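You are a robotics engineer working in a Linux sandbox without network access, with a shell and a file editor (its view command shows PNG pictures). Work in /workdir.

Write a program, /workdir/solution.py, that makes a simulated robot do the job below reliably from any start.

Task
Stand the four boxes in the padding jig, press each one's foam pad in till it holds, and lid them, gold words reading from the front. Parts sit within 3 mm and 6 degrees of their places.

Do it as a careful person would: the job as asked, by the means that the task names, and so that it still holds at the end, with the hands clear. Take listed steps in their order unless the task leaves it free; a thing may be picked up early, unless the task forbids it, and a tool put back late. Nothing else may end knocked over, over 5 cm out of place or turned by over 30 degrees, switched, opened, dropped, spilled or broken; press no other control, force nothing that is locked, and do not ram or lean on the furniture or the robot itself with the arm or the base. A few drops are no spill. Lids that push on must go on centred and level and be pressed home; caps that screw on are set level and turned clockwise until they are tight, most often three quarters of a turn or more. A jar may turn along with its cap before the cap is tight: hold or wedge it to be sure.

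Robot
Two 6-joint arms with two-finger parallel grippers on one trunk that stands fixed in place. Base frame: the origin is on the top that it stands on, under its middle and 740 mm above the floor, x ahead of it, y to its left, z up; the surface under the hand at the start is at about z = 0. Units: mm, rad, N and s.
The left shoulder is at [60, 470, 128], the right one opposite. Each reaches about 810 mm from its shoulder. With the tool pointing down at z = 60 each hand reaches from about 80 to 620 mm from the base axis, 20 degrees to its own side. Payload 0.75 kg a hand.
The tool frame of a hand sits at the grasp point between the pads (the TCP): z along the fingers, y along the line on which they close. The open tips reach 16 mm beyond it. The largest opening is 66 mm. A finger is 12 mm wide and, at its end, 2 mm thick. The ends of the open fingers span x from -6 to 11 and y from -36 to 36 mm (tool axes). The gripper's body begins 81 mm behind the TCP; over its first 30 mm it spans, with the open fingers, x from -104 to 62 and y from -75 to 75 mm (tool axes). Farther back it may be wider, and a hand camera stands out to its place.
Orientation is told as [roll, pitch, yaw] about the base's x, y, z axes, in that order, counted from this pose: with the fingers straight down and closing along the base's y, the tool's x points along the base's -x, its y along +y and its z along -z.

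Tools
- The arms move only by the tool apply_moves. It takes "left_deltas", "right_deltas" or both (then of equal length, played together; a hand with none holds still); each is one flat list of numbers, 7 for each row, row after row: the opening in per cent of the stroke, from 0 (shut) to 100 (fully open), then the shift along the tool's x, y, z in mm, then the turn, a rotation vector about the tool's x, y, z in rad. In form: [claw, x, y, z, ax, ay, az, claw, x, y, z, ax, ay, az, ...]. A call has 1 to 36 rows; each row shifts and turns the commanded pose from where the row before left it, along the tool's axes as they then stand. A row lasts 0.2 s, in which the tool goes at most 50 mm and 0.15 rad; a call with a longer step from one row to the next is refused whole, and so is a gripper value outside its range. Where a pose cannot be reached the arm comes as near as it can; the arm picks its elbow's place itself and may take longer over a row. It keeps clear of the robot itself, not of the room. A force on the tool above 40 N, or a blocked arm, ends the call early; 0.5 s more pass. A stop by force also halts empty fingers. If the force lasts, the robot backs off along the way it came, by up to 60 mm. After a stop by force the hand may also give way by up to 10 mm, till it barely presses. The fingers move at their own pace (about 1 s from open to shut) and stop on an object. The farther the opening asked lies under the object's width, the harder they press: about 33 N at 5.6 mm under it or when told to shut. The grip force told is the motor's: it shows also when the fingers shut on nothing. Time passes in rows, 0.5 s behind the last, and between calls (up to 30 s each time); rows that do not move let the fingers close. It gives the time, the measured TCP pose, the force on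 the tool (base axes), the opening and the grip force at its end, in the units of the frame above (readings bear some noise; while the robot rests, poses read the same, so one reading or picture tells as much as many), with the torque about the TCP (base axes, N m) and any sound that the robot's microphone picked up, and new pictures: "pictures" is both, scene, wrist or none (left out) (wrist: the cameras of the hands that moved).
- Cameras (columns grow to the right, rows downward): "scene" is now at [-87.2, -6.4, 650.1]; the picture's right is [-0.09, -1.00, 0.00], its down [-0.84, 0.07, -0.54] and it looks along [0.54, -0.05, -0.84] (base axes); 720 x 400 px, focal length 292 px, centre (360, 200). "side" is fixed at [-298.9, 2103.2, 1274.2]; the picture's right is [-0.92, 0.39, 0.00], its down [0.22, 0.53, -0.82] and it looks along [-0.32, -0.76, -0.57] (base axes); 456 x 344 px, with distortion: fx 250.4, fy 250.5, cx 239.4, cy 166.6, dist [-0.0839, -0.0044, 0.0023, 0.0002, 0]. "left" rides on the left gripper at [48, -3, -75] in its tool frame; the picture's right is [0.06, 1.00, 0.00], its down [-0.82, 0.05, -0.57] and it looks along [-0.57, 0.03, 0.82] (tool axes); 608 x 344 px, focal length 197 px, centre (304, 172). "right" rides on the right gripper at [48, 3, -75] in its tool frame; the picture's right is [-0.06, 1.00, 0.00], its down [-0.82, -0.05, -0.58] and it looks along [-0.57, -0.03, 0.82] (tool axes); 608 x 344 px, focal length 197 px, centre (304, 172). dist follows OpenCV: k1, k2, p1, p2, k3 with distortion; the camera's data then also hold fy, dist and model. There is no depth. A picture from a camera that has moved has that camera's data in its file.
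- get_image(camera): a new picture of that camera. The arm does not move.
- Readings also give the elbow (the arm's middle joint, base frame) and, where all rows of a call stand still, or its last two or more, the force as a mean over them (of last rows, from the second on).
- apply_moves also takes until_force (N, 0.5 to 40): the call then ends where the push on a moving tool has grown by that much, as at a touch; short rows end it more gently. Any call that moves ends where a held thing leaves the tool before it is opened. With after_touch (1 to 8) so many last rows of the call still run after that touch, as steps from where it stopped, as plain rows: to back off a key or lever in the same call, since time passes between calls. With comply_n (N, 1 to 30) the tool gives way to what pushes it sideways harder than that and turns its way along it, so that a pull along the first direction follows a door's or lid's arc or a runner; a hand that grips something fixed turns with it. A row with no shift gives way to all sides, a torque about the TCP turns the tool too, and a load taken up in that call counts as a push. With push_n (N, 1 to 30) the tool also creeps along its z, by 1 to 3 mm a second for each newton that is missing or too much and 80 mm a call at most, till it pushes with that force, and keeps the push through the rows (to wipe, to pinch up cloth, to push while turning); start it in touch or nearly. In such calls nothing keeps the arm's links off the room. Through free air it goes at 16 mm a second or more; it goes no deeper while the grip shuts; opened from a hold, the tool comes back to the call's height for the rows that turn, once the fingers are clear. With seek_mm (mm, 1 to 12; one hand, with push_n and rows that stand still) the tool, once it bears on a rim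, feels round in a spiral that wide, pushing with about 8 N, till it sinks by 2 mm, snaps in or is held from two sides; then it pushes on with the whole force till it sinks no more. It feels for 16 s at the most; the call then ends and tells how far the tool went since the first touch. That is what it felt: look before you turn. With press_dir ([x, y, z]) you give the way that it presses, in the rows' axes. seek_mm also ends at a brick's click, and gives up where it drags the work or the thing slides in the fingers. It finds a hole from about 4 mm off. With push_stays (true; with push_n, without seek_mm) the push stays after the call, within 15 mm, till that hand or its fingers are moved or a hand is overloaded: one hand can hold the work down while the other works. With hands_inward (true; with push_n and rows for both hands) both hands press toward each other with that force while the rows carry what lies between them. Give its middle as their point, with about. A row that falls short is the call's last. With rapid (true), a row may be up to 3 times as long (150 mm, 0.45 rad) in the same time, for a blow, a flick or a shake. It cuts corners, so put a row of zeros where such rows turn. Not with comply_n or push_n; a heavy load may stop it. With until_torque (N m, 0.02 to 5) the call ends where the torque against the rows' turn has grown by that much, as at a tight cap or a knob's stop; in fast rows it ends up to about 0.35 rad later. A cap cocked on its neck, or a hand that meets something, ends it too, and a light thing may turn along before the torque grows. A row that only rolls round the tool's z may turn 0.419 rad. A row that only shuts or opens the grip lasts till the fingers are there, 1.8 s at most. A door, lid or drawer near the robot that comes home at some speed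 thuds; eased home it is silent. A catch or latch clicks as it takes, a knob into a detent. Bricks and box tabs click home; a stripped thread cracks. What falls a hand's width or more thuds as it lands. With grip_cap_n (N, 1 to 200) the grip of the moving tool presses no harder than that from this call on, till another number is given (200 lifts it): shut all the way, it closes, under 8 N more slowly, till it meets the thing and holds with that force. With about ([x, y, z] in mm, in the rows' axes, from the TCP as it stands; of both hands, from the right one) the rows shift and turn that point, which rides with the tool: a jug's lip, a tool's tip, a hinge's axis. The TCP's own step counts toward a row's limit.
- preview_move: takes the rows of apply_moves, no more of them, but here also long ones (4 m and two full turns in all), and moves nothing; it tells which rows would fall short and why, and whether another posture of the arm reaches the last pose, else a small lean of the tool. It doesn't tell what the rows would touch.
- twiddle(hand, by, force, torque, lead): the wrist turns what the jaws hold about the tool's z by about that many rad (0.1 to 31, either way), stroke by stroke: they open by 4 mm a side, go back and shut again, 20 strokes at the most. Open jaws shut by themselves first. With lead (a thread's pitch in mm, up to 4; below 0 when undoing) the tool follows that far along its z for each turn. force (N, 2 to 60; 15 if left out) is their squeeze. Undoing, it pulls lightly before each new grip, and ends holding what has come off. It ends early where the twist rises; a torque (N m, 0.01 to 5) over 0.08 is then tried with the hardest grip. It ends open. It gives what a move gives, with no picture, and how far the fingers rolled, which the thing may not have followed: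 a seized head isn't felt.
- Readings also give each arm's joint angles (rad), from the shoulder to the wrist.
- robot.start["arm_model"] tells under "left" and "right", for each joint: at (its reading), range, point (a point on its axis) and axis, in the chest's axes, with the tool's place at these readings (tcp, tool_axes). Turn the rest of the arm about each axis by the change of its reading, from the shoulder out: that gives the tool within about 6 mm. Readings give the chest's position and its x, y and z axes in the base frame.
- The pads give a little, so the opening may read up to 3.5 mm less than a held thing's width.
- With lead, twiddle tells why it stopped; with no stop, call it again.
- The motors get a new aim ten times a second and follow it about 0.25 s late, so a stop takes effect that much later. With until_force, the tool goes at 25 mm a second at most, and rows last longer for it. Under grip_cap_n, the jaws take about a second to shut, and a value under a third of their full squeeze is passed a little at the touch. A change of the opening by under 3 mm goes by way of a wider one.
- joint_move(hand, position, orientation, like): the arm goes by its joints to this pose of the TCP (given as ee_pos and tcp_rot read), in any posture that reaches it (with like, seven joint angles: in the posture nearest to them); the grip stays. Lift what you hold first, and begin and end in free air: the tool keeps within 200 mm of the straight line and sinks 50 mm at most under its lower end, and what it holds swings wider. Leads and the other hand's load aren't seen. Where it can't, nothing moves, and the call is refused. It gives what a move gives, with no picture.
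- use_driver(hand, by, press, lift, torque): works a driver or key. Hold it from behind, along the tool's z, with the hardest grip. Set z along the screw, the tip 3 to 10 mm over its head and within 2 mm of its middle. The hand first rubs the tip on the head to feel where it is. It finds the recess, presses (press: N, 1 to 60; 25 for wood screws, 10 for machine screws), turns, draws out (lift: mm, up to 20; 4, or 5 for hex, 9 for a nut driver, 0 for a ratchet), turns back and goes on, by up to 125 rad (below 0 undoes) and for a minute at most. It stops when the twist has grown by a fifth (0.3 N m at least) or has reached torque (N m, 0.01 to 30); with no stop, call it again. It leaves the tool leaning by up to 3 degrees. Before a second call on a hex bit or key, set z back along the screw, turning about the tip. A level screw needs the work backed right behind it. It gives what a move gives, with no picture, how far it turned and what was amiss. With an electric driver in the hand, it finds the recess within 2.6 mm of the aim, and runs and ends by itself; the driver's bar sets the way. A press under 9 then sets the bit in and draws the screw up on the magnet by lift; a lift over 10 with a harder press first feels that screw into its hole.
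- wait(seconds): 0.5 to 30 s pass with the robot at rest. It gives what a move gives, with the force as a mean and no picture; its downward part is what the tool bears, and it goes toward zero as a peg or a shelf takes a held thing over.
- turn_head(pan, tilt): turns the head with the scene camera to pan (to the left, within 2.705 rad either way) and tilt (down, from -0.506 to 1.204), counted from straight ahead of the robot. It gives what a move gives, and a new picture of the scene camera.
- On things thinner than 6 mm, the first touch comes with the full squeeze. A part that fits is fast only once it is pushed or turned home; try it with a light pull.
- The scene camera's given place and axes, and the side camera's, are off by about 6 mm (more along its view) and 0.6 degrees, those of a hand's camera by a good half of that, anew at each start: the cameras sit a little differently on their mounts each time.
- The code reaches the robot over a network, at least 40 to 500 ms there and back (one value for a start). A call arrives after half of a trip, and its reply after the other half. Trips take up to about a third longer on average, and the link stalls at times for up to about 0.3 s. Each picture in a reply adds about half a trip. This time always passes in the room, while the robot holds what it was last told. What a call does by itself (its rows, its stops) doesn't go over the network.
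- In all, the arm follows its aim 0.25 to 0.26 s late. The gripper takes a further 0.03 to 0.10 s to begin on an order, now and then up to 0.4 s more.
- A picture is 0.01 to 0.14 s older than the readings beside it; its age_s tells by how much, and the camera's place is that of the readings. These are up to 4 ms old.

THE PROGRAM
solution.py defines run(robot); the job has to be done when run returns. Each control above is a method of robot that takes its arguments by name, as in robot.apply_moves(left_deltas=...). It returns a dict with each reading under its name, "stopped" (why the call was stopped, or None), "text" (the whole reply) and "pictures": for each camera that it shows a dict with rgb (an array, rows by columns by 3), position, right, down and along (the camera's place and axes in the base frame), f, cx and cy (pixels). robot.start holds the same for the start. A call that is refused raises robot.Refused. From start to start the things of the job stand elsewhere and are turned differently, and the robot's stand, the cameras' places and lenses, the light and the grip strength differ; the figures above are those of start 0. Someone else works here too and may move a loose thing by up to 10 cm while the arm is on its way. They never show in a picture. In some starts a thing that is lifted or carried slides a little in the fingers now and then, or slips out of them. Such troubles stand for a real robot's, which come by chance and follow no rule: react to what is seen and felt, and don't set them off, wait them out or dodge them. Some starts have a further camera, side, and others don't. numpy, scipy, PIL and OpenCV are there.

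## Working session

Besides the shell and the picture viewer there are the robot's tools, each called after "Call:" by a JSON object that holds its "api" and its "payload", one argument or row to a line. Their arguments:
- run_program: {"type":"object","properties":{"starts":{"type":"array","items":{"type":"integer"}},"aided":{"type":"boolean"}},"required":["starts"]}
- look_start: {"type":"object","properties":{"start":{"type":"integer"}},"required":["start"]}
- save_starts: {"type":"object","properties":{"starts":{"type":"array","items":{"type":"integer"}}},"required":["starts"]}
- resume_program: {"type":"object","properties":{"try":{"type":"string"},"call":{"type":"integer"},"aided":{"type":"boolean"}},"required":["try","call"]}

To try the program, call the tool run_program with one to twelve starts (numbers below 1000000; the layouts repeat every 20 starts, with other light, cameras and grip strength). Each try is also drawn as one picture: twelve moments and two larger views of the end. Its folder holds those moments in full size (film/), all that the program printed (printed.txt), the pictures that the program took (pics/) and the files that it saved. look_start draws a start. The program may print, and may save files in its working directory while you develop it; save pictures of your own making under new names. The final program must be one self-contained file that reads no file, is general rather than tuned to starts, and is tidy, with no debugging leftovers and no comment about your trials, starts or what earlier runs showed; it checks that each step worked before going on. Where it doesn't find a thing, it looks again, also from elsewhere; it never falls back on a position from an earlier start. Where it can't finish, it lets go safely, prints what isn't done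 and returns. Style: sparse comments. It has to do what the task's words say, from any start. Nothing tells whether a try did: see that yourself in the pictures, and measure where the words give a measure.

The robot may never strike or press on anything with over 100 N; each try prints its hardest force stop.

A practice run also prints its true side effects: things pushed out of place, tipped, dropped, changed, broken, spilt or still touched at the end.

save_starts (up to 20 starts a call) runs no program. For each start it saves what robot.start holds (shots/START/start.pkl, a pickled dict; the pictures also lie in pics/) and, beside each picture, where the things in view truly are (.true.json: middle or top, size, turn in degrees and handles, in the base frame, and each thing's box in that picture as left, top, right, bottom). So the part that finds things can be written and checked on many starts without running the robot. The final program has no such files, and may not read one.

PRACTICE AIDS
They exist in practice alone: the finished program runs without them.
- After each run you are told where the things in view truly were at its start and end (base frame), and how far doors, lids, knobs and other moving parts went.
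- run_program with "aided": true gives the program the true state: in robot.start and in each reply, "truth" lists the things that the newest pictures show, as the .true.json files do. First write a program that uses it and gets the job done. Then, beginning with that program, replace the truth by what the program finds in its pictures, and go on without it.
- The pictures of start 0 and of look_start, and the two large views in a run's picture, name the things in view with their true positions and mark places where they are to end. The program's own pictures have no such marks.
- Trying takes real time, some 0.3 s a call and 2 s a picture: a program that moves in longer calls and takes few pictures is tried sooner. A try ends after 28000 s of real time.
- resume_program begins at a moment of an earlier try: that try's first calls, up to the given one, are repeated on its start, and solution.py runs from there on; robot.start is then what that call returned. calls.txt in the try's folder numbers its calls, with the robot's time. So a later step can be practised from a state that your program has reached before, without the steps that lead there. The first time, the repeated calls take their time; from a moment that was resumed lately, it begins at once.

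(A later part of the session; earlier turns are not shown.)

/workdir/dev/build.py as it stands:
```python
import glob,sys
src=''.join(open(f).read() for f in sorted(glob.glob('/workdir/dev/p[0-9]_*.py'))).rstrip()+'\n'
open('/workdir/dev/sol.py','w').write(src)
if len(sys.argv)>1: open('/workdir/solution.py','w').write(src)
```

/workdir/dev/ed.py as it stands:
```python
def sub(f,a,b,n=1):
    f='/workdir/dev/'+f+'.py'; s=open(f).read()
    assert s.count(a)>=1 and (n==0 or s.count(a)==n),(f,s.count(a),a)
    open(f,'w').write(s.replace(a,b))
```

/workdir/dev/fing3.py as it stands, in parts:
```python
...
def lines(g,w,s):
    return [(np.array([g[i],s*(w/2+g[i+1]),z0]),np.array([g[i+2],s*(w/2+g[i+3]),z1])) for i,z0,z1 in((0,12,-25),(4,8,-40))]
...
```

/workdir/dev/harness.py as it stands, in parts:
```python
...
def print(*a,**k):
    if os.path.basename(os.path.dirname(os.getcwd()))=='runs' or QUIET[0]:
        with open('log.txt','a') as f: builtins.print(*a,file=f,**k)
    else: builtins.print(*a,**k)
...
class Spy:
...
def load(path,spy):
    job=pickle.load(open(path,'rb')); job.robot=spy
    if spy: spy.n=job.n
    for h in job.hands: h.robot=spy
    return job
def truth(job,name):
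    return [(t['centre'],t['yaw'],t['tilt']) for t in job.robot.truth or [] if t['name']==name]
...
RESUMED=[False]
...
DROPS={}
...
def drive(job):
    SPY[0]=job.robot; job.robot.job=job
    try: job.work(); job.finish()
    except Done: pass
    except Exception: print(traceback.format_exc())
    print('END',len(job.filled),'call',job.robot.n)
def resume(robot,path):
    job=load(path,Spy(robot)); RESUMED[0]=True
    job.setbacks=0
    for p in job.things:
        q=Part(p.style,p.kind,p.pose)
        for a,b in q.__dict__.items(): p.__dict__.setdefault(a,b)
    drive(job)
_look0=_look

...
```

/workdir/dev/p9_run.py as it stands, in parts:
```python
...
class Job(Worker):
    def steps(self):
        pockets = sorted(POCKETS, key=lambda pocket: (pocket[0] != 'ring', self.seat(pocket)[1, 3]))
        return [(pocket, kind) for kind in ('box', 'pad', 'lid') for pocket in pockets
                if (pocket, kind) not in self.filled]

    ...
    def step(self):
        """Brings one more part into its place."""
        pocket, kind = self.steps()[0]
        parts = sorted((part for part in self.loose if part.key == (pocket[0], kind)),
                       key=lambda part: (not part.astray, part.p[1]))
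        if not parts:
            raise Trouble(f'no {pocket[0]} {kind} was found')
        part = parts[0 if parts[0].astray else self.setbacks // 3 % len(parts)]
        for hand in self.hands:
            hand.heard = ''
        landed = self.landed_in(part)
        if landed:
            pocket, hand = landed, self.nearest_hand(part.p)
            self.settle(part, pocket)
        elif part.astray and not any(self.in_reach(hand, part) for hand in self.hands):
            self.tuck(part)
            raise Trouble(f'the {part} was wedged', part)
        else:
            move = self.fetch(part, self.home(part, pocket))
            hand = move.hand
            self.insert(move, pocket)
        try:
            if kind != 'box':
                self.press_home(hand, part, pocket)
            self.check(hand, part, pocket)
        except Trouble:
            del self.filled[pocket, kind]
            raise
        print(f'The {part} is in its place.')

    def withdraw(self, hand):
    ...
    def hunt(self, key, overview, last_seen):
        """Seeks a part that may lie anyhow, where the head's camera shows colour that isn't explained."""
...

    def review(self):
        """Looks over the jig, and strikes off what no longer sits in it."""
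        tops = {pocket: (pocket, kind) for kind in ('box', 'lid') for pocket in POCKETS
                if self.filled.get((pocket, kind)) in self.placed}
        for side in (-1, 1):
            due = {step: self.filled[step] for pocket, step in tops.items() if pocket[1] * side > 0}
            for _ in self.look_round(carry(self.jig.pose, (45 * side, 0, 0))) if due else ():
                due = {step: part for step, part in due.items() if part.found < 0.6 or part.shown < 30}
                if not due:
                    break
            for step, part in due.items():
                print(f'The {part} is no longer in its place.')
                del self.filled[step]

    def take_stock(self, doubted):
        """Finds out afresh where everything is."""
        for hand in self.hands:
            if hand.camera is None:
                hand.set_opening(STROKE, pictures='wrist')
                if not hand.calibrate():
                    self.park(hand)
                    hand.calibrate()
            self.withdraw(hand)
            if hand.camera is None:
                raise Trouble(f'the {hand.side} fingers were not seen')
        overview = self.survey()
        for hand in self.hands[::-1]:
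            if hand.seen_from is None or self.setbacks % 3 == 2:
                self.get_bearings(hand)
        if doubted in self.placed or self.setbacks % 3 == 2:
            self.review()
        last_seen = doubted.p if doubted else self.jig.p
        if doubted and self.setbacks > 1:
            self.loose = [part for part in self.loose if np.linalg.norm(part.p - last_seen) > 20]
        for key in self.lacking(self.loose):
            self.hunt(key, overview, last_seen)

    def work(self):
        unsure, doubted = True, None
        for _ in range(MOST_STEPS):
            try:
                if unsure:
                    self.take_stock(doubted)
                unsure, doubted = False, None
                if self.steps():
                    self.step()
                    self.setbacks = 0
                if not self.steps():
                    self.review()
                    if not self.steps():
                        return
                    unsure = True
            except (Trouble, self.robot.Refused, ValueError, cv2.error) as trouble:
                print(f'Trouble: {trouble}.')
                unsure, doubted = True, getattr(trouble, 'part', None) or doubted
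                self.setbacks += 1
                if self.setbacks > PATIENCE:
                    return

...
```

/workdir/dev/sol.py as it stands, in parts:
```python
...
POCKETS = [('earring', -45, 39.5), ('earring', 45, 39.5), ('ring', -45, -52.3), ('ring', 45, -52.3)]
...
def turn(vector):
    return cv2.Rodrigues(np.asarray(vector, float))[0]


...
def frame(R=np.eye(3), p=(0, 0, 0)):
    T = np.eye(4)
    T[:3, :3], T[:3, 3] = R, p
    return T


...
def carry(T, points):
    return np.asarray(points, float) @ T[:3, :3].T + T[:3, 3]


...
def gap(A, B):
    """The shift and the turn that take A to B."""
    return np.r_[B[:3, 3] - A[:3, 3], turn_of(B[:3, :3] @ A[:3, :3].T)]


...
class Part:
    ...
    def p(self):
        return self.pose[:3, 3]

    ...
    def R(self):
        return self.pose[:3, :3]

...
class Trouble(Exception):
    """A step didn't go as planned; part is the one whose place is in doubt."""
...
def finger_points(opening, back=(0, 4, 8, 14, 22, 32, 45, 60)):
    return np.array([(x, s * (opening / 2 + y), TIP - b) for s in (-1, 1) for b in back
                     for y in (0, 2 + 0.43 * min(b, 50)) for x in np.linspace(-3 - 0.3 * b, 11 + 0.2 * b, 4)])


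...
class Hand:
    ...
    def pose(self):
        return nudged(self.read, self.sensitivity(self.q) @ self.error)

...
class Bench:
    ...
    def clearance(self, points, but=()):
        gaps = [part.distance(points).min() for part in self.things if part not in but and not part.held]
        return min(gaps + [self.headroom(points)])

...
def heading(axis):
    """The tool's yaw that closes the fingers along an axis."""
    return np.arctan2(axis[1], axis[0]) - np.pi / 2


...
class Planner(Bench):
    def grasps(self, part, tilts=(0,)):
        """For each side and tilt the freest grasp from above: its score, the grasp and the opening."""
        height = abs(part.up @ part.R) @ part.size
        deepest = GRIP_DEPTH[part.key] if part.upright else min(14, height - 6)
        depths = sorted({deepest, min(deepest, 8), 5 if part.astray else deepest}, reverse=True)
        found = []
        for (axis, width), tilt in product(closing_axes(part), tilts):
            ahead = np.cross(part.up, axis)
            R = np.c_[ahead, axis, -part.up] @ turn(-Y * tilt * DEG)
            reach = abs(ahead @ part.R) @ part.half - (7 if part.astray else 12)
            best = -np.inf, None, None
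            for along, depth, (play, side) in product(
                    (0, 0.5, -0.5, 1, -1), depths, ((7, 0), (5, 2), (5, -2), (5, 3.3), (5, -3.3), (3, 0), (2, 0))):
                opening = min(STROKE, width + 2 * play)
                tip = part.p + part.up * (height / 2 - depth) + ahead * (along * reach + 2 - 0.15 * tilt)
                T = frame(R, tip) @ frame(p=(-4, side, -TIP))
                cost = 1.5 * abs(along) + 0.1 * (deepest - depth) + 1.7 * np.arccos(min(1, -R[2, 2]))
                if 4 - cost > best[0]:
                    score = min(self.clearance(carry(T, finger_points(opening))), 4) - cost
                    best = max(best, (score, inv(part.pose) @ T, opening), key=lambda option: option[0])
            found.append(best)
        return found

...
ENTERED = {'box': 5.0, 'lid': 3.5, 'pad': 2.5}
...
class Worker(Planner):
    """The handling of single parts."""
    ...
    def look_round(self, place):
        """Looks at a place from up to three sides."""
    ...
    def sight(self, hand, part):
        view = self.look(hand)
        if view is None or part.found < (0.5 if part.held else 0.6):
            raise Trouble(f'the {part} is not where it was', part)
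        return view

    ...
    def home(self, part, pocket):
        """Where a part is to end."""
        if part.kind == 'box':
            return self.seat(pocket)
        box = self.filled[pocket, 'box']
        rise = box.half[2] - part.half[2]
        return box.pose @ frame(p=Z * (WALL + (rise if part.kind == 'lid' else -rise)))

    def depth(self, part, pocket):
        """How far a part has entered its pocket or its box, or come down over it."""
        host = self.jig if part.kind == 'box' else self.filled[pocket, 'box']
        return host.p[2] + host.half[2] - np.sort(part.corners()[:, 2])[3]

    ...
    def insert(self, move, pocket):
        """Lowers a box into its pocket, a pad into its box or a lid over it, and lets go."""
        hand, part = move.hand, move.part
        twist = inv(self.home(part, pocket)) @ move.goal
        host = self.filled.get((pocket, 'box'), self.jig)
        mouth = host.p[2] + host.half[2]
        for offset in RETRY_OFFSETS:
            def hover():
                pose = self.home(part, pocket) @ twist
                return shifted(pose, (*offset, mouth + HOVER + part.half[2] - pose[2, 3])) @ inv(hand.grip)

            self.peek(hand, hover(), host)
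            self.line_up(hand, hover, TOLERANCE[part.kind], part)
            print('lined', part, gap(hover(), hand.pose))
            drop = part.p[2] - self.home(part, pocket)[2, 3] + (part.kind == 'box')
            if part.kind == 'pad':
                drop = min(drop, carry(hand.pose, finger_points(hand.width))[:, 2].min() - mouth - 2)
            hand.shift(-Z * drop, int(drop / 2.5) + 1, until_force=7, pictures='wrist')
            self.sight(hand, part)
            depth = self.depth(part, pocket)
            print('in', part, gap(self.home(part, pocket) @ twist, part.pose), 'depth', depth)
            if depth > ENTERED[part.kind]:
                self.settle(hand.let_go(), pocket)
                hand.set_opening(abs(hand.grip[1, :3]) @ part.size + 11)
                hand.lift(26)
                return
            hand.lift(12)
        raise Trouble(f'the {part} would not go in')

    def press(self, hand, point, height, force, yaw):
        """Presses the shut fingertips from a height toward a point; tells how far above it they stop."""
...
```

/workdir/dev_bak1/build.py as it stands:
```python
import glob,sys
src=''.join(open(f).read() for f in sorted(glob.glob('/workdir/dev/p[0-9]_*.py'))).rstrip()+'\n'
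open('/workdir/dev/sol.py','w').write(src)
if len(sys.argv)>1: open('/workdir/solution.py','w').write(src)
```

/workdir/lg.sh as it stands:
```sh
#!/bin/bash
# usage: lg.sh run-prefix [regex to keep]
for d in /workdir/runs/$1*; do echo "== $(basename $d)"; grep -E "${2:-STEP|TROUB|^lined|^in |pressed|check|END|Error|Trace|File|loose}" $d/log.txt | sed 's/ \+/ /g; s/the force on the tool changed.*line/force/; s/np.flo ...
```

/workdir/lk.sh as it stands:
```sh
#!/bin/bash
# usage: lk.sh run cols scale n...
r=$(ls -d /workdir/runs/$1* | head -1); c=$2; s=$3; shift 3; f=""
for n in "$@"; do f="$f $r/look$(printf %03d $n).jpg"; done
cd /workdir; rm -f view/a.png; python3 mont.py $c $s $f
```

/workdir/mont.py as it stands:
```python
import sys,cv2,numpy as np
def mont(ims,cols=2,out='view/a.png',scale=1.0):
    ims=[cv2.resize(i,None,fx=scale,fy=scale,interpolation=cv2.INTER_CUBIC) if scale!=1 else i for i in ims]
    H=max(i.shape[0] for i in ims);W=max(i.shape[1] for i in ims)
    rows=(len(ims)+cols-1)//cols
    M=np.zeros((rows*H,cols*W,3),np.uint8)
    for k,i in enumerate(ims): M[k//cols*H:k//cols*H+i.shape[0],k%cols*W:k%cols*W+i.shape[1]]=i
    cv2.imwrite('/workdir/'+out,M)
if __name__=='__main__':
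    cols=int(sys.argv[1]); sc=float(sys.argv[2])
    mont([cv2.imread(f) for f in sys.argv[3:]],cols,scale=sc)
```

```bash
cd /workdir && sed -n '/call 296/,$p' runs/024_start24/log.txt | cut -c1-250 | grep -v "lift\|loose" | head -34; ls runs/024_start24/look3*jpg | tr '\n' ' ' | sed 's#runs/024_start24/look##g; s/.jpg//g'
```

```text
saved k296 at call 296
STEP (('earring', -45, 39.5), 'pad') call 296
  look#297 r  at [357.07 -12.37 115.92] d [ 0.04 -0.01  1.38] [ 0.11 -0.25  0.02] | jig:1.00/117 epad:0.83/94 rbox:0.82/38 ebox:0.71/73 ebox:0.68/61 epad:1.00/23
  look#299 r  at [357.95 -12.32  82.58] d [ 0.35 -0.61 -0.74] [ 0.04  0.05 -0.18] | jig:1.00/92 epad:0.78/109 rbox:0.92/13 ebox:0.83/71 ebox:0.85/64 epad:1.00/20
  #300 right {'until_force': 12} pos [350.7, -10.2, 56.6] F [0.2, 0.6, 1.2] w 58.7 0.1  
  #301 right {'grip_cap_n': 8} pos [349.6, -11.3, 52.2] F [0.7, 0.2, 2.6] w 49.0 8.3  
Trouble: the fingers did not close on the earring pad.
  #302 right {'grip_cap_n': 200} pos [349.6, -11.3, 52.0] F [-0.3, 1.6, 1.0] w 60.8 0.0  
  look#309 r  at [ 251.75 -158.9   160.69] d [ 4.55 -0.2   1.19] [-1.    1.62 -4.56] | jig:0.98/164 elid:1.00/43 rlid:1.00/89 rlid:1.00/43 rbox:0.79/62 rbox:0.64/78 ebox:0.92/41 rpad:0.97/18 rpad:0.70/27
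  look#311 l  at [251.8   48.34 161.85] d [7.7  7.34 3.05] [2.81 1.41 1.51] | jig:0.99/139 rbox:0.75/66 rbox:0.88/58 ebox:0.79/45 rpad:1.00/11 rpad:1.00/15
  look#313 r  at [351.36 -50.83 149.21] d [ 3.05 -0.98  1.48] [-0.22  0.11 -0.04] | jig:0.64/101 rbox:0.92/61 rbox:0.89/61 ebox:0.75/16 ebox:0.63/112 rpad:0.00/20 rpad:0.89/10
  look#314 r  at [ 342.26 -141.41  150.39] d [-0.53 -1.5  -0.21] [ 0.43 -0.56 -0.15] | jig:0.82/115 rlid:1.00/86 rbox:0.89/66 rbox:0.90/50 ebox:0.64/112 ebox:0.62/56 rpad:0.73/21 epad:0.70/38
  look#315 r  at [379.57 -50.85 147.48] d [-0.42  1.17 -0.86] [-0.22 -0.04 -0.09] | jig:0.83/96 rbox:0.92/68 rbox:0.86/46 ebox:0.63/35 ebox:0.61/102 rpad:0.14/22
  look#316 r  at [336.85 -47.29 149.69] d [-2.3   0.48 -0.96] [-0.55 -0.23 -0.27] | jig:0.89/144 rbox:0.85/69 ebox:0.80/56 ebox:0.40/96
  look#317 r  at [321.31 -13.45 145.68] d [ 0.05 -0.78 -3.63] [0.13 0.77 0.75] | jig:1.00/106 elid:1.00/46 rbox:0.91/44 rbox:1.00/28 ebox:0.74/83 ebox:0.46/97 epad:1.00/21
  stray#317 took 1.9 TRUTH [([346.0, -16.0, 34.0], 90.0, 26)]
stray earring pad [352.09 -13.9   33.98] [-0.    0.44  0.9 ] 2571.9491220655295 0.885018543712528
saved k317 at call 317
STEP (('earring', -45, 39.5), 'pad') call 317
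  look#318 r  at [354.67 -13.62 115.21] d [ 1.01 -0.74  1.09] [ 0.36 -0.01  0.02] | jig:1.00/127 epad:0.62/87 rbox:0.80/69 ebox:0.72/96 ebox:0.79/79 rpad:0.56/23 epad:1.00/35
  look#320 r  at [354.36 -14.7   82.66] d [ 0.07 -0.22 -0.55] [-0.06 -0.01 -0.06] | jig:1.00/115 epad:0.59/90 rbox:1.00/9 rbox:0.85/76 ebox:0.91/65 ebox:0.87/78 rpad:0.00/16 epad:0.45/31
Trouble: the earring pad is not where it was.
  #321 right {'grip_cap_n': 200} pos [347.1, -12.5, 80.6] F [1.3, 1.1, 1.1] w 65.9 0.0  
  look#329 r  at [380.12 -52.56 146.76] d [-0.36  0.48  1.87] [-0.2  -0.16 -0.12] | jig:0.83/98 rbox:0.90/71 rbox:0.87/45 ebox:0.77/38 ebox:0.70/101 rpad:0.36/22 epad:0.85/25
  look#330 r  at [337.37 -47.63 148.63] d [-1.27  0.63 -0.93] [-0.62 -0.09 -0.36] | jig:0.85/145 rbox:0.89/69 ebox:0.79/57 ebox:0.47/97 epad:1.00/22
  look#331 r  at [321.72 -13.82 146.07] d [ 0.34 -0.92 -3.11] [0.11 0.82 0.83] | jig:1.00/105 elid:1.00/47 rbox:0.90/42 rbox:0.86/29 ebox:0.68/83 ebox:0.55/97 epad:1.00/25
  stray#331 took 2.0 TRUTH [([346.0, -16.0, 34.0], 90.0, 26)]
stray earring pad [352.56 -14.07  33.86] [-0.    0.44  0.9 ] 2571.477037430539 0.8730853638250314
saved k331 at call 331
STEP (('earring', -45, 39.5), 'pad') call 331
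  look#332 r  at [354.86 -14.58 116.26] d [ 0.36 -0.34  0.82] [ 0.32 -0.1  -0.06] | jig:1.00/126 epad:0.57/73 rbox:0.77/9 rbox:0.76/69 ebox:0.71/96 ebox:0.84/83 rpad:0.59/14 epad:1.00/33
Trouble: the earring pad is not where it was.
  #333 right {'grip_cap_n': 200} pos [347.7, -12.0, 115.0] F [0.6, 0.4, 0.6] w 65.9 0.1  
Not in place: earring pad, earring lid, earring lid, ring lid, ring lid.
309 311 313 314 315 316 317 318 320 329 330 331 332 
```

```bash
cd /workdir && ./lk.sh 024 2 0.9 299 313 317 320
```

```text
(no output)
```

View /workdir/view/a.png

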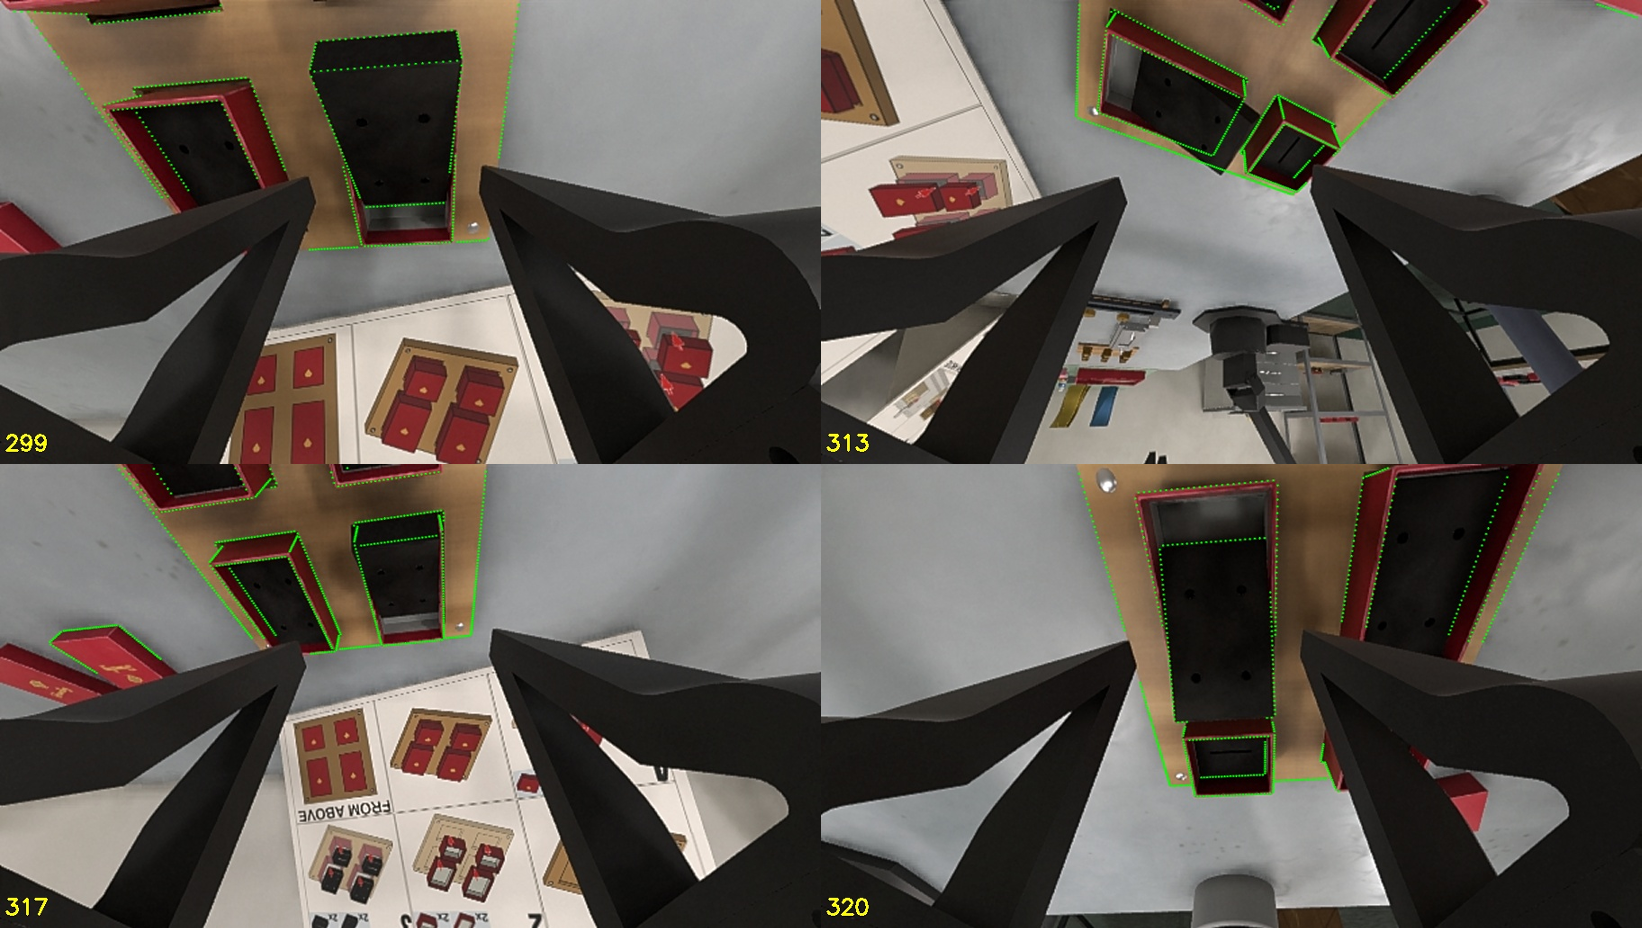

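```bash
cd /workdir/dev && python3 - <<'E'
from ed import sub
sub('p7_plan','''                    score = min(self.clearance(carry(T, finger_points(opening))), 4) - cost
''','''                    shut = self.clearance(carry(T, finger_points(width) - side * Y), [part]) if part.astray else 6
                    score = min(self.clearance(carry(T, finger_points(opening))), 2 * shut - 4, 4) - cost
''')
sub('p8_job','part.found < (0.5 if part.held else 0.6)','part.found < (0.4 if part.astray else 0.5 if part.held else 0.6)')
sub('p9_run','''        for hand in self.hands:
            hand.heard = ''
        landed''','''        landed''')
sub('p9_run','''        print(f'The {part} is in its place.')
''','''        finally:
            hand.heard = ''
        print(f'The {part} is in its place.')
''')
sub('p9_run','''        if doubted in self.placed or self.setbacks % 3 == 2:
            self.review()
''','')
sub('p9_run','''            self.hunt(key, overview, last_seen)
''','''            self.hunt(key, overview, last_seen)
        if doubted in self.placed or self.setbacks % 3 == 0 < self.setbacks:
            for part in self.review():
                self.hunt(part.key, overview, part.p)
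''')
s=open('p9_run.py').read()
a=s.index('    def review(self'); b=s.index('    def take_stock')
s=s[:a]+'''    def review(self):
        """Looks over the jig; strikes off and returns what no longer sits in it."""
        tops = {pocket: (pocket, kind) for kind in ('box', 'lid') for pocket in POCKETS
                if self.filled.get((pocket, kind)) in self.placed}
        gone = []
        for side in (-1, 1):
            due = {step: self.filled[step] for pocket, step in tops.items() if pocket[1] * side > 0}
            for _ in self.look_round(carry(self.jig.pose, (45 * side, 0, 0))) if due else ():
                due = {step: part for step, part in due.items() if part.found < 0.55 or part.shown < 25}
                if not due:
                    break
            gone += [self.filled.pop(step) for step in due]
        return gone

'''+s[b:]
open('p9_run.py','w').write(s)
sub('p9_run','''                if not self.steps():
                    self.review()
                    if not self.steps():
                        return
                    unsure = True
''','''                if not self.steps():
                    for part in self.review():
                        raise Trouble(f'the {part} is no longer in its place', part)
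                    return
''')
E
python3 build.py; cd ..; cat > solution.py <<'E'
import sys; sys.path.insert(0,'/workdir/dev')
import harness
def run(robot):
    harness.DROPS.update({8:[[1,5,3,8,4]],9:[[0,0,0,0,0]],10:[[1,0,4,5,3]],11:[[0,10,30,20,20]]})
    harness.sol.PATIENCE=3
    harness.resume(robot,'/workdir/runs/024_start24/k296.pkl')
E
```

```text
(no output)
```

Call:
{"api": "resume_program", "payload": {
  "try": "024_start24",
  "call": 296,
  "aided": true
}}

```text
start 24: the program ran to its end; ended at 1801 s after 250 calls; force stops 0; side effects: none; picture: runs/025_start24/film.png
truly, at the start (base frame, mm): 
truly, at the end (base frame, mm): ring box middle [268.0, -105.0, 26.0], turned 0.0 degrees; ring box lid middle [268.0, -15.0, 35.0], turned -90.0 degrees; ring box middle [269.0, -15.0, 26.0], turned 0.0 degrees; ring box lid middle [268.0, -106.0, 35.0], turned -90.0 degrees; earring box middle [361.0, -105.0, 23.0], turned -90.0 degrees; earring box lid middle [361.0, -14.0, 31.0], turned -90.0 degrees; earring box middle [361.0, -15.0, 23.0], turned 90.0 degrees; earring box lid middle [361.0, -104.0, 31.0], turned -90.0 degrees; earring pad middle [361.0, -15.0, 19.0], turned -90.0 degrees; earring pad middle [361.0, -105.0, 19.0], turned -90.0 degrees; spacer middle [249.0, 530.0, 11.0], turned -86.0 degrees; clamp frame middle [334.0, 438.0, 16.0], turned 0.0 degrees; frame rest middle [334.0, 438.0, 6.0], turned -90.0 degrees; thumb nut middle [319.0, 525.0, 7.0], turned 90.0 degrees; thumb nut middle [389.0, 525.0, 7.0], turned 90.0 degrees; type holder middle [284.0, 700.0, 19.0], turned -90.0 degrees
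```

```bash
cd /workdir; ./lg.sh 025 'STEP|Troub|DROP|stray|pressed|tucked|check|END|Error|File|place|marks' 160; ls runs/025_start24/stray*jpg
```

```text
== 025_start24
STEP (('earring', -45, 39.5), 'pad') call 296
marks earring pad 0.86
pressed earring pad 1.89 snap
check earring pad 0.64 26.90 [-0.47 -0.51 0. 0. 0. -0.01]
The earring pad is in its place.
STEP (('ring', 45, -52.3), 'lid') call 326
marks ring lid 0.81
DROP [0, 5, 3, 8, 4] [ 278.92 -100.62 66.07]
Trouble: test drop.
 stray#346 took 2.1 TRUTH [([287.0, -90.0, 45.0], -86.0, 33)]
stray ring lid [292.51 -88.19 45.82] [ 0.38 -0.41 0.83] 2719.71 0.99
STEP (('ring', 45, -52.3), 'lid') call 346
marks ring lid 0.76
pressed ring lid 0.75 
check ring lid 0.98 112.16 [ 0.65 -1.03 0. 0. 0. -0. ]
The ring lid is in its place.
STEP (('ring', -45, -52.3), 'lid') call 376
marks ring lid 0.81
DROP [0, 0, 0, 0, 0] [303.96 -14.91 69.03]
Trouble: test drop.
 stray#396 took 2.7 TRUTH [([300.0, -16.0, 50.0], -90.0, 6)]
stray ring lid [306.53 -14.47 49.47] [-0.1 0.01 0.99] 3303.85 0.95
STEP (('ring', -45, -52.3), 'lid') call 396
marks ring lid 0.76
pressed ring lid 1.47 
check ring lid 0.97 112.31 [-1.44 -0.44 0. 0. 0. 0. ]
The ring lid is in its place.
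STEP (('earring', 45, 39.5), 'lid') call 427
marks earring lid 0.83
DROP [0, 0, 4, 5, 3] [365.78 -98.68 53.41]
Trouble: test drop.
 stray#448 took 6.8 TRUTH [([362.0, -97.0, 37.0], -89.0, 18)]
stray earring lid [367.85 -96.34 35.9 ] [-0.31 -0. 0.95] 4028.73 0.97
STEP (('earring', 45, 39.5), 'lid') call 448
marks earring lid 0.81
pressed earring lid 0.76 
check earring lid 1.0 132.68 [ 0.07 -0.11 0. 0. 0. 0. ]
The earring lid is in its place.
STEP (('earring', -45, 39.5), 'lid') call 480
marks earring lid 0.81
DROP [0, 10, 30, 20, 20] [346.41 18.51 80.23]
Trouble: test drop.
STEP (('earring', -45, 39.5), 'lid') call 496
Trouble: the earring lid is out of reach.
 stray#503 took 6.1 TRUTH [([343.0, 57.0, 17.0], -90.0, 20)]
stray earring lid [347.45 58.92 16.81] [0.36 0. 0.93] 3918.34 0.99
STEP (('earring', -45, 39.5), 'lid') call 503
marks earring lid 0.80
pressed earring lid 1.56 
check earring lid 0.99 127.03 [ 0.09 -0.47 0. 0. 0. 0. ]
The earring lid is in its place.
END 12 call 546
runs/025_start24/stray346.jpg
runs/025_start24/stray396.jpg
runs/025_start24/stray448.jpg
runs/025_start24/stray503.jpg
```

```bash
cd /workdir && cat dev/build.py && grep -n "print(" dev/p[0-9]_*.py && cat dev/p9_run.py && sed -n '/Trouble: test drop/,/stray#503/p' runs/025_start24/log.txt | tail -14 | cut -c1-260
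```

```text
import glob,sys
src=''.join(open(f).read() for f in sorted(glob.glob('/workdir/dev/p[0-9]_*.py'))).rstrip()+'\n'
open('/workdir/dev/sol.py','w').write(src)
if len(sys.argv)>1: open('/workdir/solution.py','w').write(src)
dev/p8_job.py:57:            print(f'marks {part} {fit:.2f}')
dev/p8_job.py:177:            print('lined', part, gap(hover(), hand.pose))
dev/p8_job.py:184:            print('in', part, gap(self.home(part, pocket) @ twist, part.pose), 'depth', depth)
dev/p8_job.py:216:            print('pressed', part, proud, hand.heard)
dev/p8_job.py:227:        print('tucked', self.press(hand, point - 16 * Z, a[2] + 8, 14 + 3 * min(self.setbacks, 4), heading(b - a)))
dev/p8_job.py:240:        print('check', part, part.found, part.shown, off)
dev/p9_run.py:51:        print(f'The {part} is in its place.')
dev/p9_run.py:81:                print('stray', part, part.p, part.R[2], part.score, part.found)
dev/p9_run.py:142:                print(f'Trouble: {trouble}.')
dev/p9_run.py:154:        print('Not in place: ' + ', '.join(undone) + '.' if undone else 'All four boxes are padded and lidded.')
# ---------------------------------------------------------------- the job

PATIENCE = 9
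MOST_STEPS = 50


class Job(Worker):
    def steps(self):
        pockets = sorted(POCKETS, key=lambda pocket: (pocket[0] != 'ring', self.seat(pocket)[1, 3]))
        return [(pocket, kind) for kind in ('box', 'pad', 'lid') for pocket in pockets
                if (pocket, kind) not in self.filled]

    def landed_in(self, part):
        """The pocket at which a dropped part has come to lie as if it had been put there."""
        for pocket, kind in self.steps():
            if part.key == (pocket[0], kind) and kind == self.steps()[0][1] and part.upright:
                home = carry(self.home(part, pocket), CORNERS * part.half)
                apart = np.linalg.norm(part.corners()[:, None, :2] - home[:, :2], axis=2).min(1)
                if apart.max() < 5.5 and self.depth(part, pocket) > ENTERED[kind]:
                    return pocket
        return None

    def step(self):
        """Brings one more part into its place."""
        pocket, kind = self.steps()[0]
        parts = sorted((part for part in self.loose if part.key == (pocket[0], kind)),
                       key=lambda part: (not part.astray, part.p[1]))
        if not parts:
            raise Trouble(f'no {pocket[0]} {kind} was found')
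        part = parts[0 if parts[0].astray else self.setbacks // 3 % len(parts)]
        landed = self.landed_in(part)
        if landed:
            pocket, hand = landed, self.nearest_hand(part.p)
            self.settle(part, pocket)
        elif part.astray and not any(self.in_reach(hand, part) for hand in self.hands):
            self.tuck(part)
            raise Trouble(f'the {part} was wedged', part)
        else:
            move = self.fetch(part, self.home(part, pocket))
            hand = move.hand
            self.insert(move, pocket)
        try:
            if kind != 'box':
                self.press_home(hand, part, pocket)
            self.check(hand, part, pocket)
        except Trouble:
            del self.filled[pocket, kind]
            raise
        finally:
            hand.heard = ''
        print(f'The {part} is in its place.')

    def withdraw(self, hand):
        """Puts down what the hand holds and takes the hand out of the way."""
        if hand.load:
            hand.lift(15)
            move = next(self.shunts(hand.load, [hand], hand.load.p), None)
            if move:
                self.set_down(move, move.goal)
            else:
                hand.shift(-Z * hand.load.corners()[:, 2].min(), 12, until_force=7)
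                hand.let_go()
        if not hand.parked:
            hand.set_opening(min(hand.width + 12, STROKE) if hand.width > 1 else 0)
            if not hand.lift(np.clip(125 - hand.pose[2, 3], 0, 90)) or hand.ease(hand.pose) < 0:
                hand.draw_in()
            hand.opening = STROKE
            self.park(hand)

    def hunt(self, key, overview, last_seen):
        """Seeks a part that may lie anyhow, where the head's camera shows colour that isn't explained."""
        grid = np.array(list(product(range(90, 480, 8), range(-440, 441, 8), [25])), float)
        merit = Surplus(overview, self.things, self.leaflet).near(grid, Part(*key, np.eye(4)).colour)
        merit -= 0.002 * np.linalg.norm((grid - last_seen)[:, :2], axis=1).clip(0, 200)
        for _ in range(2):
            place = grid[merit.argmax()]
            merit[np.linalg.norm(grid - place, axis=1) < 70] = -np.inf
            views = list(self.look_round(place))
            if len(views) > 1:
                part = find_stray(key, [Surplus(view, self.things, self.leaflet) for view in views], self.things, place)
                print('stray', part, part.p, part.R[2], part.score, part.found)
                if part.score > 350 and part.found > 0.55:
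                    if part.up[2] > np.cos(4 * DEG) and part.corners()[:, 2].min() < 3:
                        level = turn(np.cross(part.up, Z)) @ part.R
                        part.pose, part.astray = lying(part, level, part.p), False
                    self.loose.append(part)
                    return

    def review(self):
        """Looks over the jig; strikes off and returns what no longer sits in it."""
        tops = {pocket: (pocket, kind) for kind in ('box', 'lid') for pocket in POCKETS
                if self.filled.get((pocket, kind)) in self.placed}
        gone = []
        for side in (-1, 1):
            due = {step: self.filled[step] for pocket, step in tops.items() if pocket[1] * side > 0}
            for _ in self.look_round(carry(self.jig.pose, (45 * side, 0, 0))) if due else ():
                due = {step: part for step, part in due.items() if part.found < 0.55 or part.shown < 25}
                if not due:
                    break
            gone += [self.filled.pop(step) for step in due]
        return gone

    def take_stock(self, doubted):
        """Finds out afresh where everything is."""
        for hand in self.hands:
            if hand.camera is None:
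                hand.set_opening(STROKE, pictures='wrist')
                if not hand.calibrate():
                    self.park(hand)
                    hand.calibrate()
            self.withdraw(hand)
            if hand.camera is None:
                raise Trouble(f'the {hand.side} fingers were not seen')
        overview = self.survey()
        for hand in self.hands[::-1]:
            if hand.seen_from is None or self.setbacks % 3 == 2:
                self.get_bearings(hand)
        last_seen = doubted.p if doubted else self.jig.p
        if doubted and self.setbacks > 1:
            self.loose = [part for part in self.loose if np.linalg.norm(part.p - last_seen) > 20]
        for key in self.lacking(self.loose):
            self.hunt(key, overview, last_seen)
        if doubted in self.placed or self.setbacks % 3 == 0 < self.setbacks:
            for part in self.review():
                self.hunt(part.key, overview, part.p)

    def work(self):
        unsure, doubted = True, None
        for _ in range(MOST_STEPS):
            try:
                if unsure:
                    self.take_stock(doubted)
                unsure, doubted = False, None
                if self.steps():
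                    self.step()
                    self.setbacks = 0
                if not self.steps():
                    for part in self.review():
                        raise Trouble(f'the {part} is no longer in its place', part)
                    return
            except (Trouble, self.robot.Refused, ValueError, cv2.error) as trouble:
                print(f'Trouble: {trouble}.')
                unsure, doubted = True, getattr(trouble, 'part', None) or doubted
                self.setbacks += 1
                if self.setbacks > PATIENCE:
                    return

    def finish(self):
        for hand in self.hands * 2:
            with suppress(Trouble, self.robot.Refused):
                self.withdraw(hand)
        undone = [f'{pocket[0]} {kind}' for kind in ('box', 'pad', 'lid') for pocket in POCKETS
                  if (pocket, kind) not in self.filled]
        print('Not in place: ' + ', '.join(undone) + '.' if undone else 'All four boxes are padded and lidded.')


def run(robot):
    job = Job(robot)
    job.work()
    job.finish()
  #491 right {'grip_cap_n': 200} pos [337.1, 21.0, 90.8] F [0.9, 2.0, 0.4] w 65.9 0.0  
Trouble: test drop.
  #492 right {'grip_cap_n': 200} pos [337.1, 20.9, 90.5] F [1.3, 2.1, 0.6] w 65.9 0.0  
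  lift r 34 moved [ 0.61  0.76 37.98] dq [   0.   29. -185.    0.  152.    2.] lag [-2. 13.  5. -1.  1.  7.] [-1. 13. -8. -2.  8. -6.]
  loose earring lid[356.  61.   8.]
saved k496 at call 496
STEP (('earring', -45, 39.5), 'lid') call 496
Trouble: the earring lid is out of reach.
  look#498 r  at [ 250.97 -159.84  158.73] d [ 3.37 -1.04  0.33] [-0.82  1.32 -4.63] | jig:0.95/138 elid:0.83/23 rlid:0.95/64 rlid:0.90/47 elid:1.00/34
  look#500 l  at [249.82  50.11 160.18] d [6.52 9.21 0.68] [2.15 0.8  1.5 ] | jig:0.92/117 elid:0.62/46 ebox:0.88/47 rlid:0.91/50 rlid:0.84/62
  look#501 l  at [313.16  51.16 150.42] d [ 0.35 -0.35 -0.55] [ 0.03 -0.04  0.15] | jig:0.37/59 ebox:0.82/87 epad:1.00/18 rlid:0.96/27 elid:1.00/70
  look#502 l  at [331.9   89.04 150.83] d [ 1.14 -0.06  1.13] [ 0.1  -0.15 -0.04] | jig:0.67/133 ebox:0.95/64 epad:0.97/18 rlid:1.00/40 elid:1.00/22
  look#503 l  at [372.75  94.05 150.08] d [0.92 0.21 0.56] [-0.14  0.16 -0.07] | jig:0.38/75 ebox:0.80/65 epad:0.75/25 rlid:1.00/25 rlid:1.00/18 elid:1.00/26
  stray#503 took 6.1 TRUTH [([343.0, 57.0, 17.0], -90.0, 20)]
```

```bash
cd /workdir/dev && python3 - <<'E'
from ed import sub
sub('p8_job','''            print(f'marks {part} {fit:.2f}')
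            part.pose = pose
''','''            print(f'marks {part} {fit:.2f}')  # dev
            if fit < 0.35 and part.kind == 'lid':
                raise Trouble(f'the words on the {part} were not seen', part)
            part.pose = pose if fit >= 0.35 else part.pose @ frame(turn(Y * np.pi))
''')
sub('p8_job',"gap(hover(), hand.pose))\n","gap(hover(), hand.pose))  # dev\n")
sub('p8_job','''            depth = self.depth(part, pocket)
            print('in', part, gap(self.home(part, pocket) @ twist, part.pose), 'depth', depth)
            if depth > ENTERED[part.kind]:
''','''            print('in', part, gap(self.home(part, pocket) @ twist, part.pose), 'depth', self.depth(part, pocket))  # dev
            if self.depth(part, pocket) > ENTERED[part.kind]:
''')
sub('p8_job',"proud, hand.heard)\n","proud, hand.heard)  # dev\n")
sub('p8_job',"print('tucked', self.press(hand, point - 16 * Z, a[2] + 8, 14 + 3 * min(self.setbacks, 4), heading(b - a)))","self.press(hand, point - 16 * Z, a[2] + 8, 14 + 3 * min(self.setbacks, 4), heading(b - a))")
sub('p8_job',"part.found, part.shown, off)\n","part.found, part.shown, off)  # dev\n")
sub('p9_run',"part.score, part.found)\n","part.score, part.found)  # dev\n")
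open('build.py','w').write('''import glob,sys
src=''.join(open(f).read() for f in sorted(glob.glob('/workdir/dev/p[0-9]_*.py'))).rstrip()+'\\n'
open('/workdir/dev/sol.py','w').write(src)
if len(sys.argv)>1: open('/workdir/solution.py','w').write(''.join(l for l in src.splitlines(True) if not l.rstrip().endswith('# dev')))
''')
sub('harness','''def resume(robot,path):
    job=load(path,Spy(robot)); RESUMED[0]=True
''','''def resume(robot,path,edit=None):
    job=load(path,Spy(robot)); RESUMED[0]=True
''')
sub('harness','''p.__dict__.setdefault(a,b)
    drive(job)''','''p.__dict__.setdefault(a,b)
    if edit: edit(job)
    drive(job)''')
E
python3 build.py; cd ..
cat > solution.py <<'E'
import sys; sys.path.insert(0,'/workdir/dev')
import harness
from harness import *
_inspect=harness.sol.Worker.inspect
FAKE={('ring','pad'),('earring','pad'),('ring','lid'),('earring','lid')}
def inspect(self,part,goals):
    _inspect(self,part,goals)
    if part.key in FAKE:
        FAKE.remove(part.key); part.pose=part.pose@frame(turn(Y*np.pi)); print('FAKE',part)
    print('  inspected',part,part.p,part.R[2],truth(self,f'{part.style} {"box lid" if part.kind=="lid" else part.kind}'))
harness.sol.Worker.inspect=inspect
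def run(robot):
    harness.sol.PATIENCE=4
    harness.resume(robot,'/workdir/runs/021_start24/s5.pkl')
E
```

```text
(no output)
```

Call:
{"api": "resume_program", "payload": {
  "try": "021_start24",
  "call": 138,
  "aided": true
}}

```text
start 24: the program ran to its end; ended at 1630 s after 332 calls; force stops 0; side effects: none; picture: runs/026_start24/film.png
truly, at the start (base frame, mm): 
truly, at the end (base frame, mm):
```

```bash
cd /workdir; ./lg.sh 026 'STEP|Troub|FAKE|inspected|stray|pressed|END|Error|File|place|marks' 200
```

```text
== 026_start24
STEP (('ring', -45, -52.3), 'pad') call 138
marks ring pad 0.76
FAKE ring pad
 inspected ring pad [132.42 93.33 9. ] [-0. 0. -1.] [([129.0, 91.0, 9.0], -75.0, 0), ([268.0, -106.0, 20.0], 90.0, 0)]
 inspected ring pad [174.34 98.34 22.5 ] [-0. 1. 0.] [([170.0, 96.0, 23.0], 106.0, 90), ([268.0, -106.0, 20.0], 90.0, 0)]
marks ring pad -0.02
 inspected ring pad [138.65 -75.26 9. ] [-0. 0. -1.] [([134.0, -77.0, 9.0], -46.0, 180), ([268.0, -106.0, 20.0], 90.0, 0)]
 inspected ring pad [113.06 -46.98 22.5 ] [-0. 1. -0.] [([109.0, -48.0, 23.0], -136.0, 90), ([268.0, -106.0, 20.0], 90.0, 0)]
marks ring pad 0.76
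 inspected ring pad [198.73 120.02 9. ] [0. 0. 1.] [([194.0, 116.0, 9.0], 91.0, 0), ([268.0, -106.0, 20.0], 90.0, 0)]
pressed ring pad 1.98 snap
The ring pad is in its place.
STEP (('earring', 45, 39.5), 'pad') call 233
marks earring pad 0.85
FAKE earring pad
 inspected earring pad [ 343.78 -215.51 8. ] [-0. 0. -1.] [([324.0, 223.0, 8.0], -12.0, 0), ([338.0, -217.0, 8.0], -96.0, 0)]
 inspected earring pad [ 287.29 -246.15 37.5 ] [-0. 1. 0.] [([324.0, 223.0, 8.0], -12.0, 0), ([281.0, -247.0, 38.0], -97.0, 90)]
marks earring pad -0.00
 inspected earring pad [ 307.25 -273.38 8. ] [ 0. -0. -1.] [([324.0, 223.0, 8.0], -12.0, 0), ([302.0, -274.0, 10.0], -97.0, 177)]
 inspected earring pad [ 294.88 -240.12 37.5 ] [0. 1. 0.] [([324.0, 223.0, 8.0], -12.0, 0), ([289.0, -241.0, 38.0], 173.0, 90)]
marks earring pad 0.87
 inspected earring pad [ 314.67 -275.48 8. ] [0. 0. 1.] [([324.0, 223.0, 8.0], -12.0, 0), ([309.0, -276.0, 8.0], 171.0, 0)]
pressed earring pad 0.66 snapsnap
The earring pad is in its place.
STEP (('earring', -45, 39.5), 'pad') call 306
marks earring pad 0.84
 inspected earring pad [330.36 227.57 8. ] [0. 0. 1.] [([324.0, 223.0, 8.0], -12.0, 0), ([361.0, -106.0, 19.0], 90.0, 0)]
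pressed earring pad 1.41 snap
The earring pad is in its place.
STEP (('ring', 45, -52.3), 'lid') call 328
marks ring lid 0.81
FAKE ring lid
 inspected ring lid [ 208.08 -333.21 10. ] [-0. 0. -1.] [([172.0, -187.0, 10.0], -75.0, 0), ([203.0, -333.0, 10.0], -3.0, 0)]
 inspected ring lid [ 274.07 -300.94 27.65] [-0. 1. -0.] [([172.0, -187.0, 10.0], -75.0, 0), ([268.0, -301.0, 28.0], -4.0, 90)]
marks ring lid 0.00
Trouble: the words on the ring lid were not seen.
 stray#365 took 2.0 TRUTH [([287.0, -275.0, 14.0], -4.0, 172)]
stray ring lid [ 294.32 -275.88 5.07] [ 0.01 -0.01 1. ] 2409.67 0.93
STEP (('ring', 45, -52.3), 'lid') call 365
marks ring lid 0.00
Trouble: the words on the ring lid were not seen.
 stray#380 took 2.1 TRUTH [([287.0, -275.0, 14.0], -4.0, 172)]
stray ring lid [ 294.05 -275.75 5.05] [ 0. -0. 1.] 2467.34 0.94
STEP (('ring', 45, -52.3), 'lid') call 380
marks ring lid 0.00
Trouble: the words on the ring lid were not seen.
 stray#391 took 2.0 TRUTH [([287.0, -275.0, 14.0], -4.0, 172)]
stray ring lid [ 293.55 -275.97 5.16] [-0. -0.01 1. ] 2392.48 0.95
STEP (('ring', 45, -52.3), 'lid') call 393
marks ring lid 0.81
 inspected ring lid [ 175.33 -185.83 10. ] [0. 0. 1.] [([172.0, -187.0, 10.0], -75.0, 0), ([287.0, -275.0, 14.0], -4.0, 172)]
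pressed ring lid 1.11 
The ring lid is in its place.
STEP (('ring', -45, -52.3), 'lid') call 415
marks ring lid 0.00
Trouble: the words on the ring lid were not seen.
 stray#427 took 2.3 TRUTH [([287.0, -275.0, 14.0], -4.0, 172)]
stray ring lid [ 293.97 -275.52 5.75] [0.05 0. 1. ] 2429.40 0.94
STEP (('ring', -45, -52.3), 'lid') call 427
marks ring lid 0.00
Trouble: the words on the ring lid were not seen.
 stray#442 took 2.3 TRUTH [([287.0, -275.0, 14.0], -4.0, 172)]
stray ring lid [ 293.8 -275.93 4.89] [ 0.01 -0.01 1. ] 2426.04 0.94
STEP (('ring', -45, -52.3), 'lid') call 442
marks ring lid 0.00
Trouble: the words on the ring lid were not seen.
 stray#453 took 2.2 TRUTH [([287.0, -275.0, 14.0], -4.0, 172)]
stray ring lid [ 293.46 -275.81 5.64] [0. 0.05 1. ] 2379.48 0.93
STEP (('ring', -45, -52.3), 'lid') call 455
marks ring lid 0.00
Trouble: the words on the ring lid were not seen.
 stray#466 took 2.7 TRUTH [([287.0, -275.0, 14.0], -4.0, 172)]
stray ring lid [ 293.59 -275.94 5. ] [-0.01 0. 1. ] 2418.67 0.95
STEP (('ring', -45, -52.3), 'lid') call 466
marks ring lid 0.00
Trouble: the words on the ring lid were not seen.
Not in place: earring lid, earring lid, ring lid.
END 9 call 470
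```

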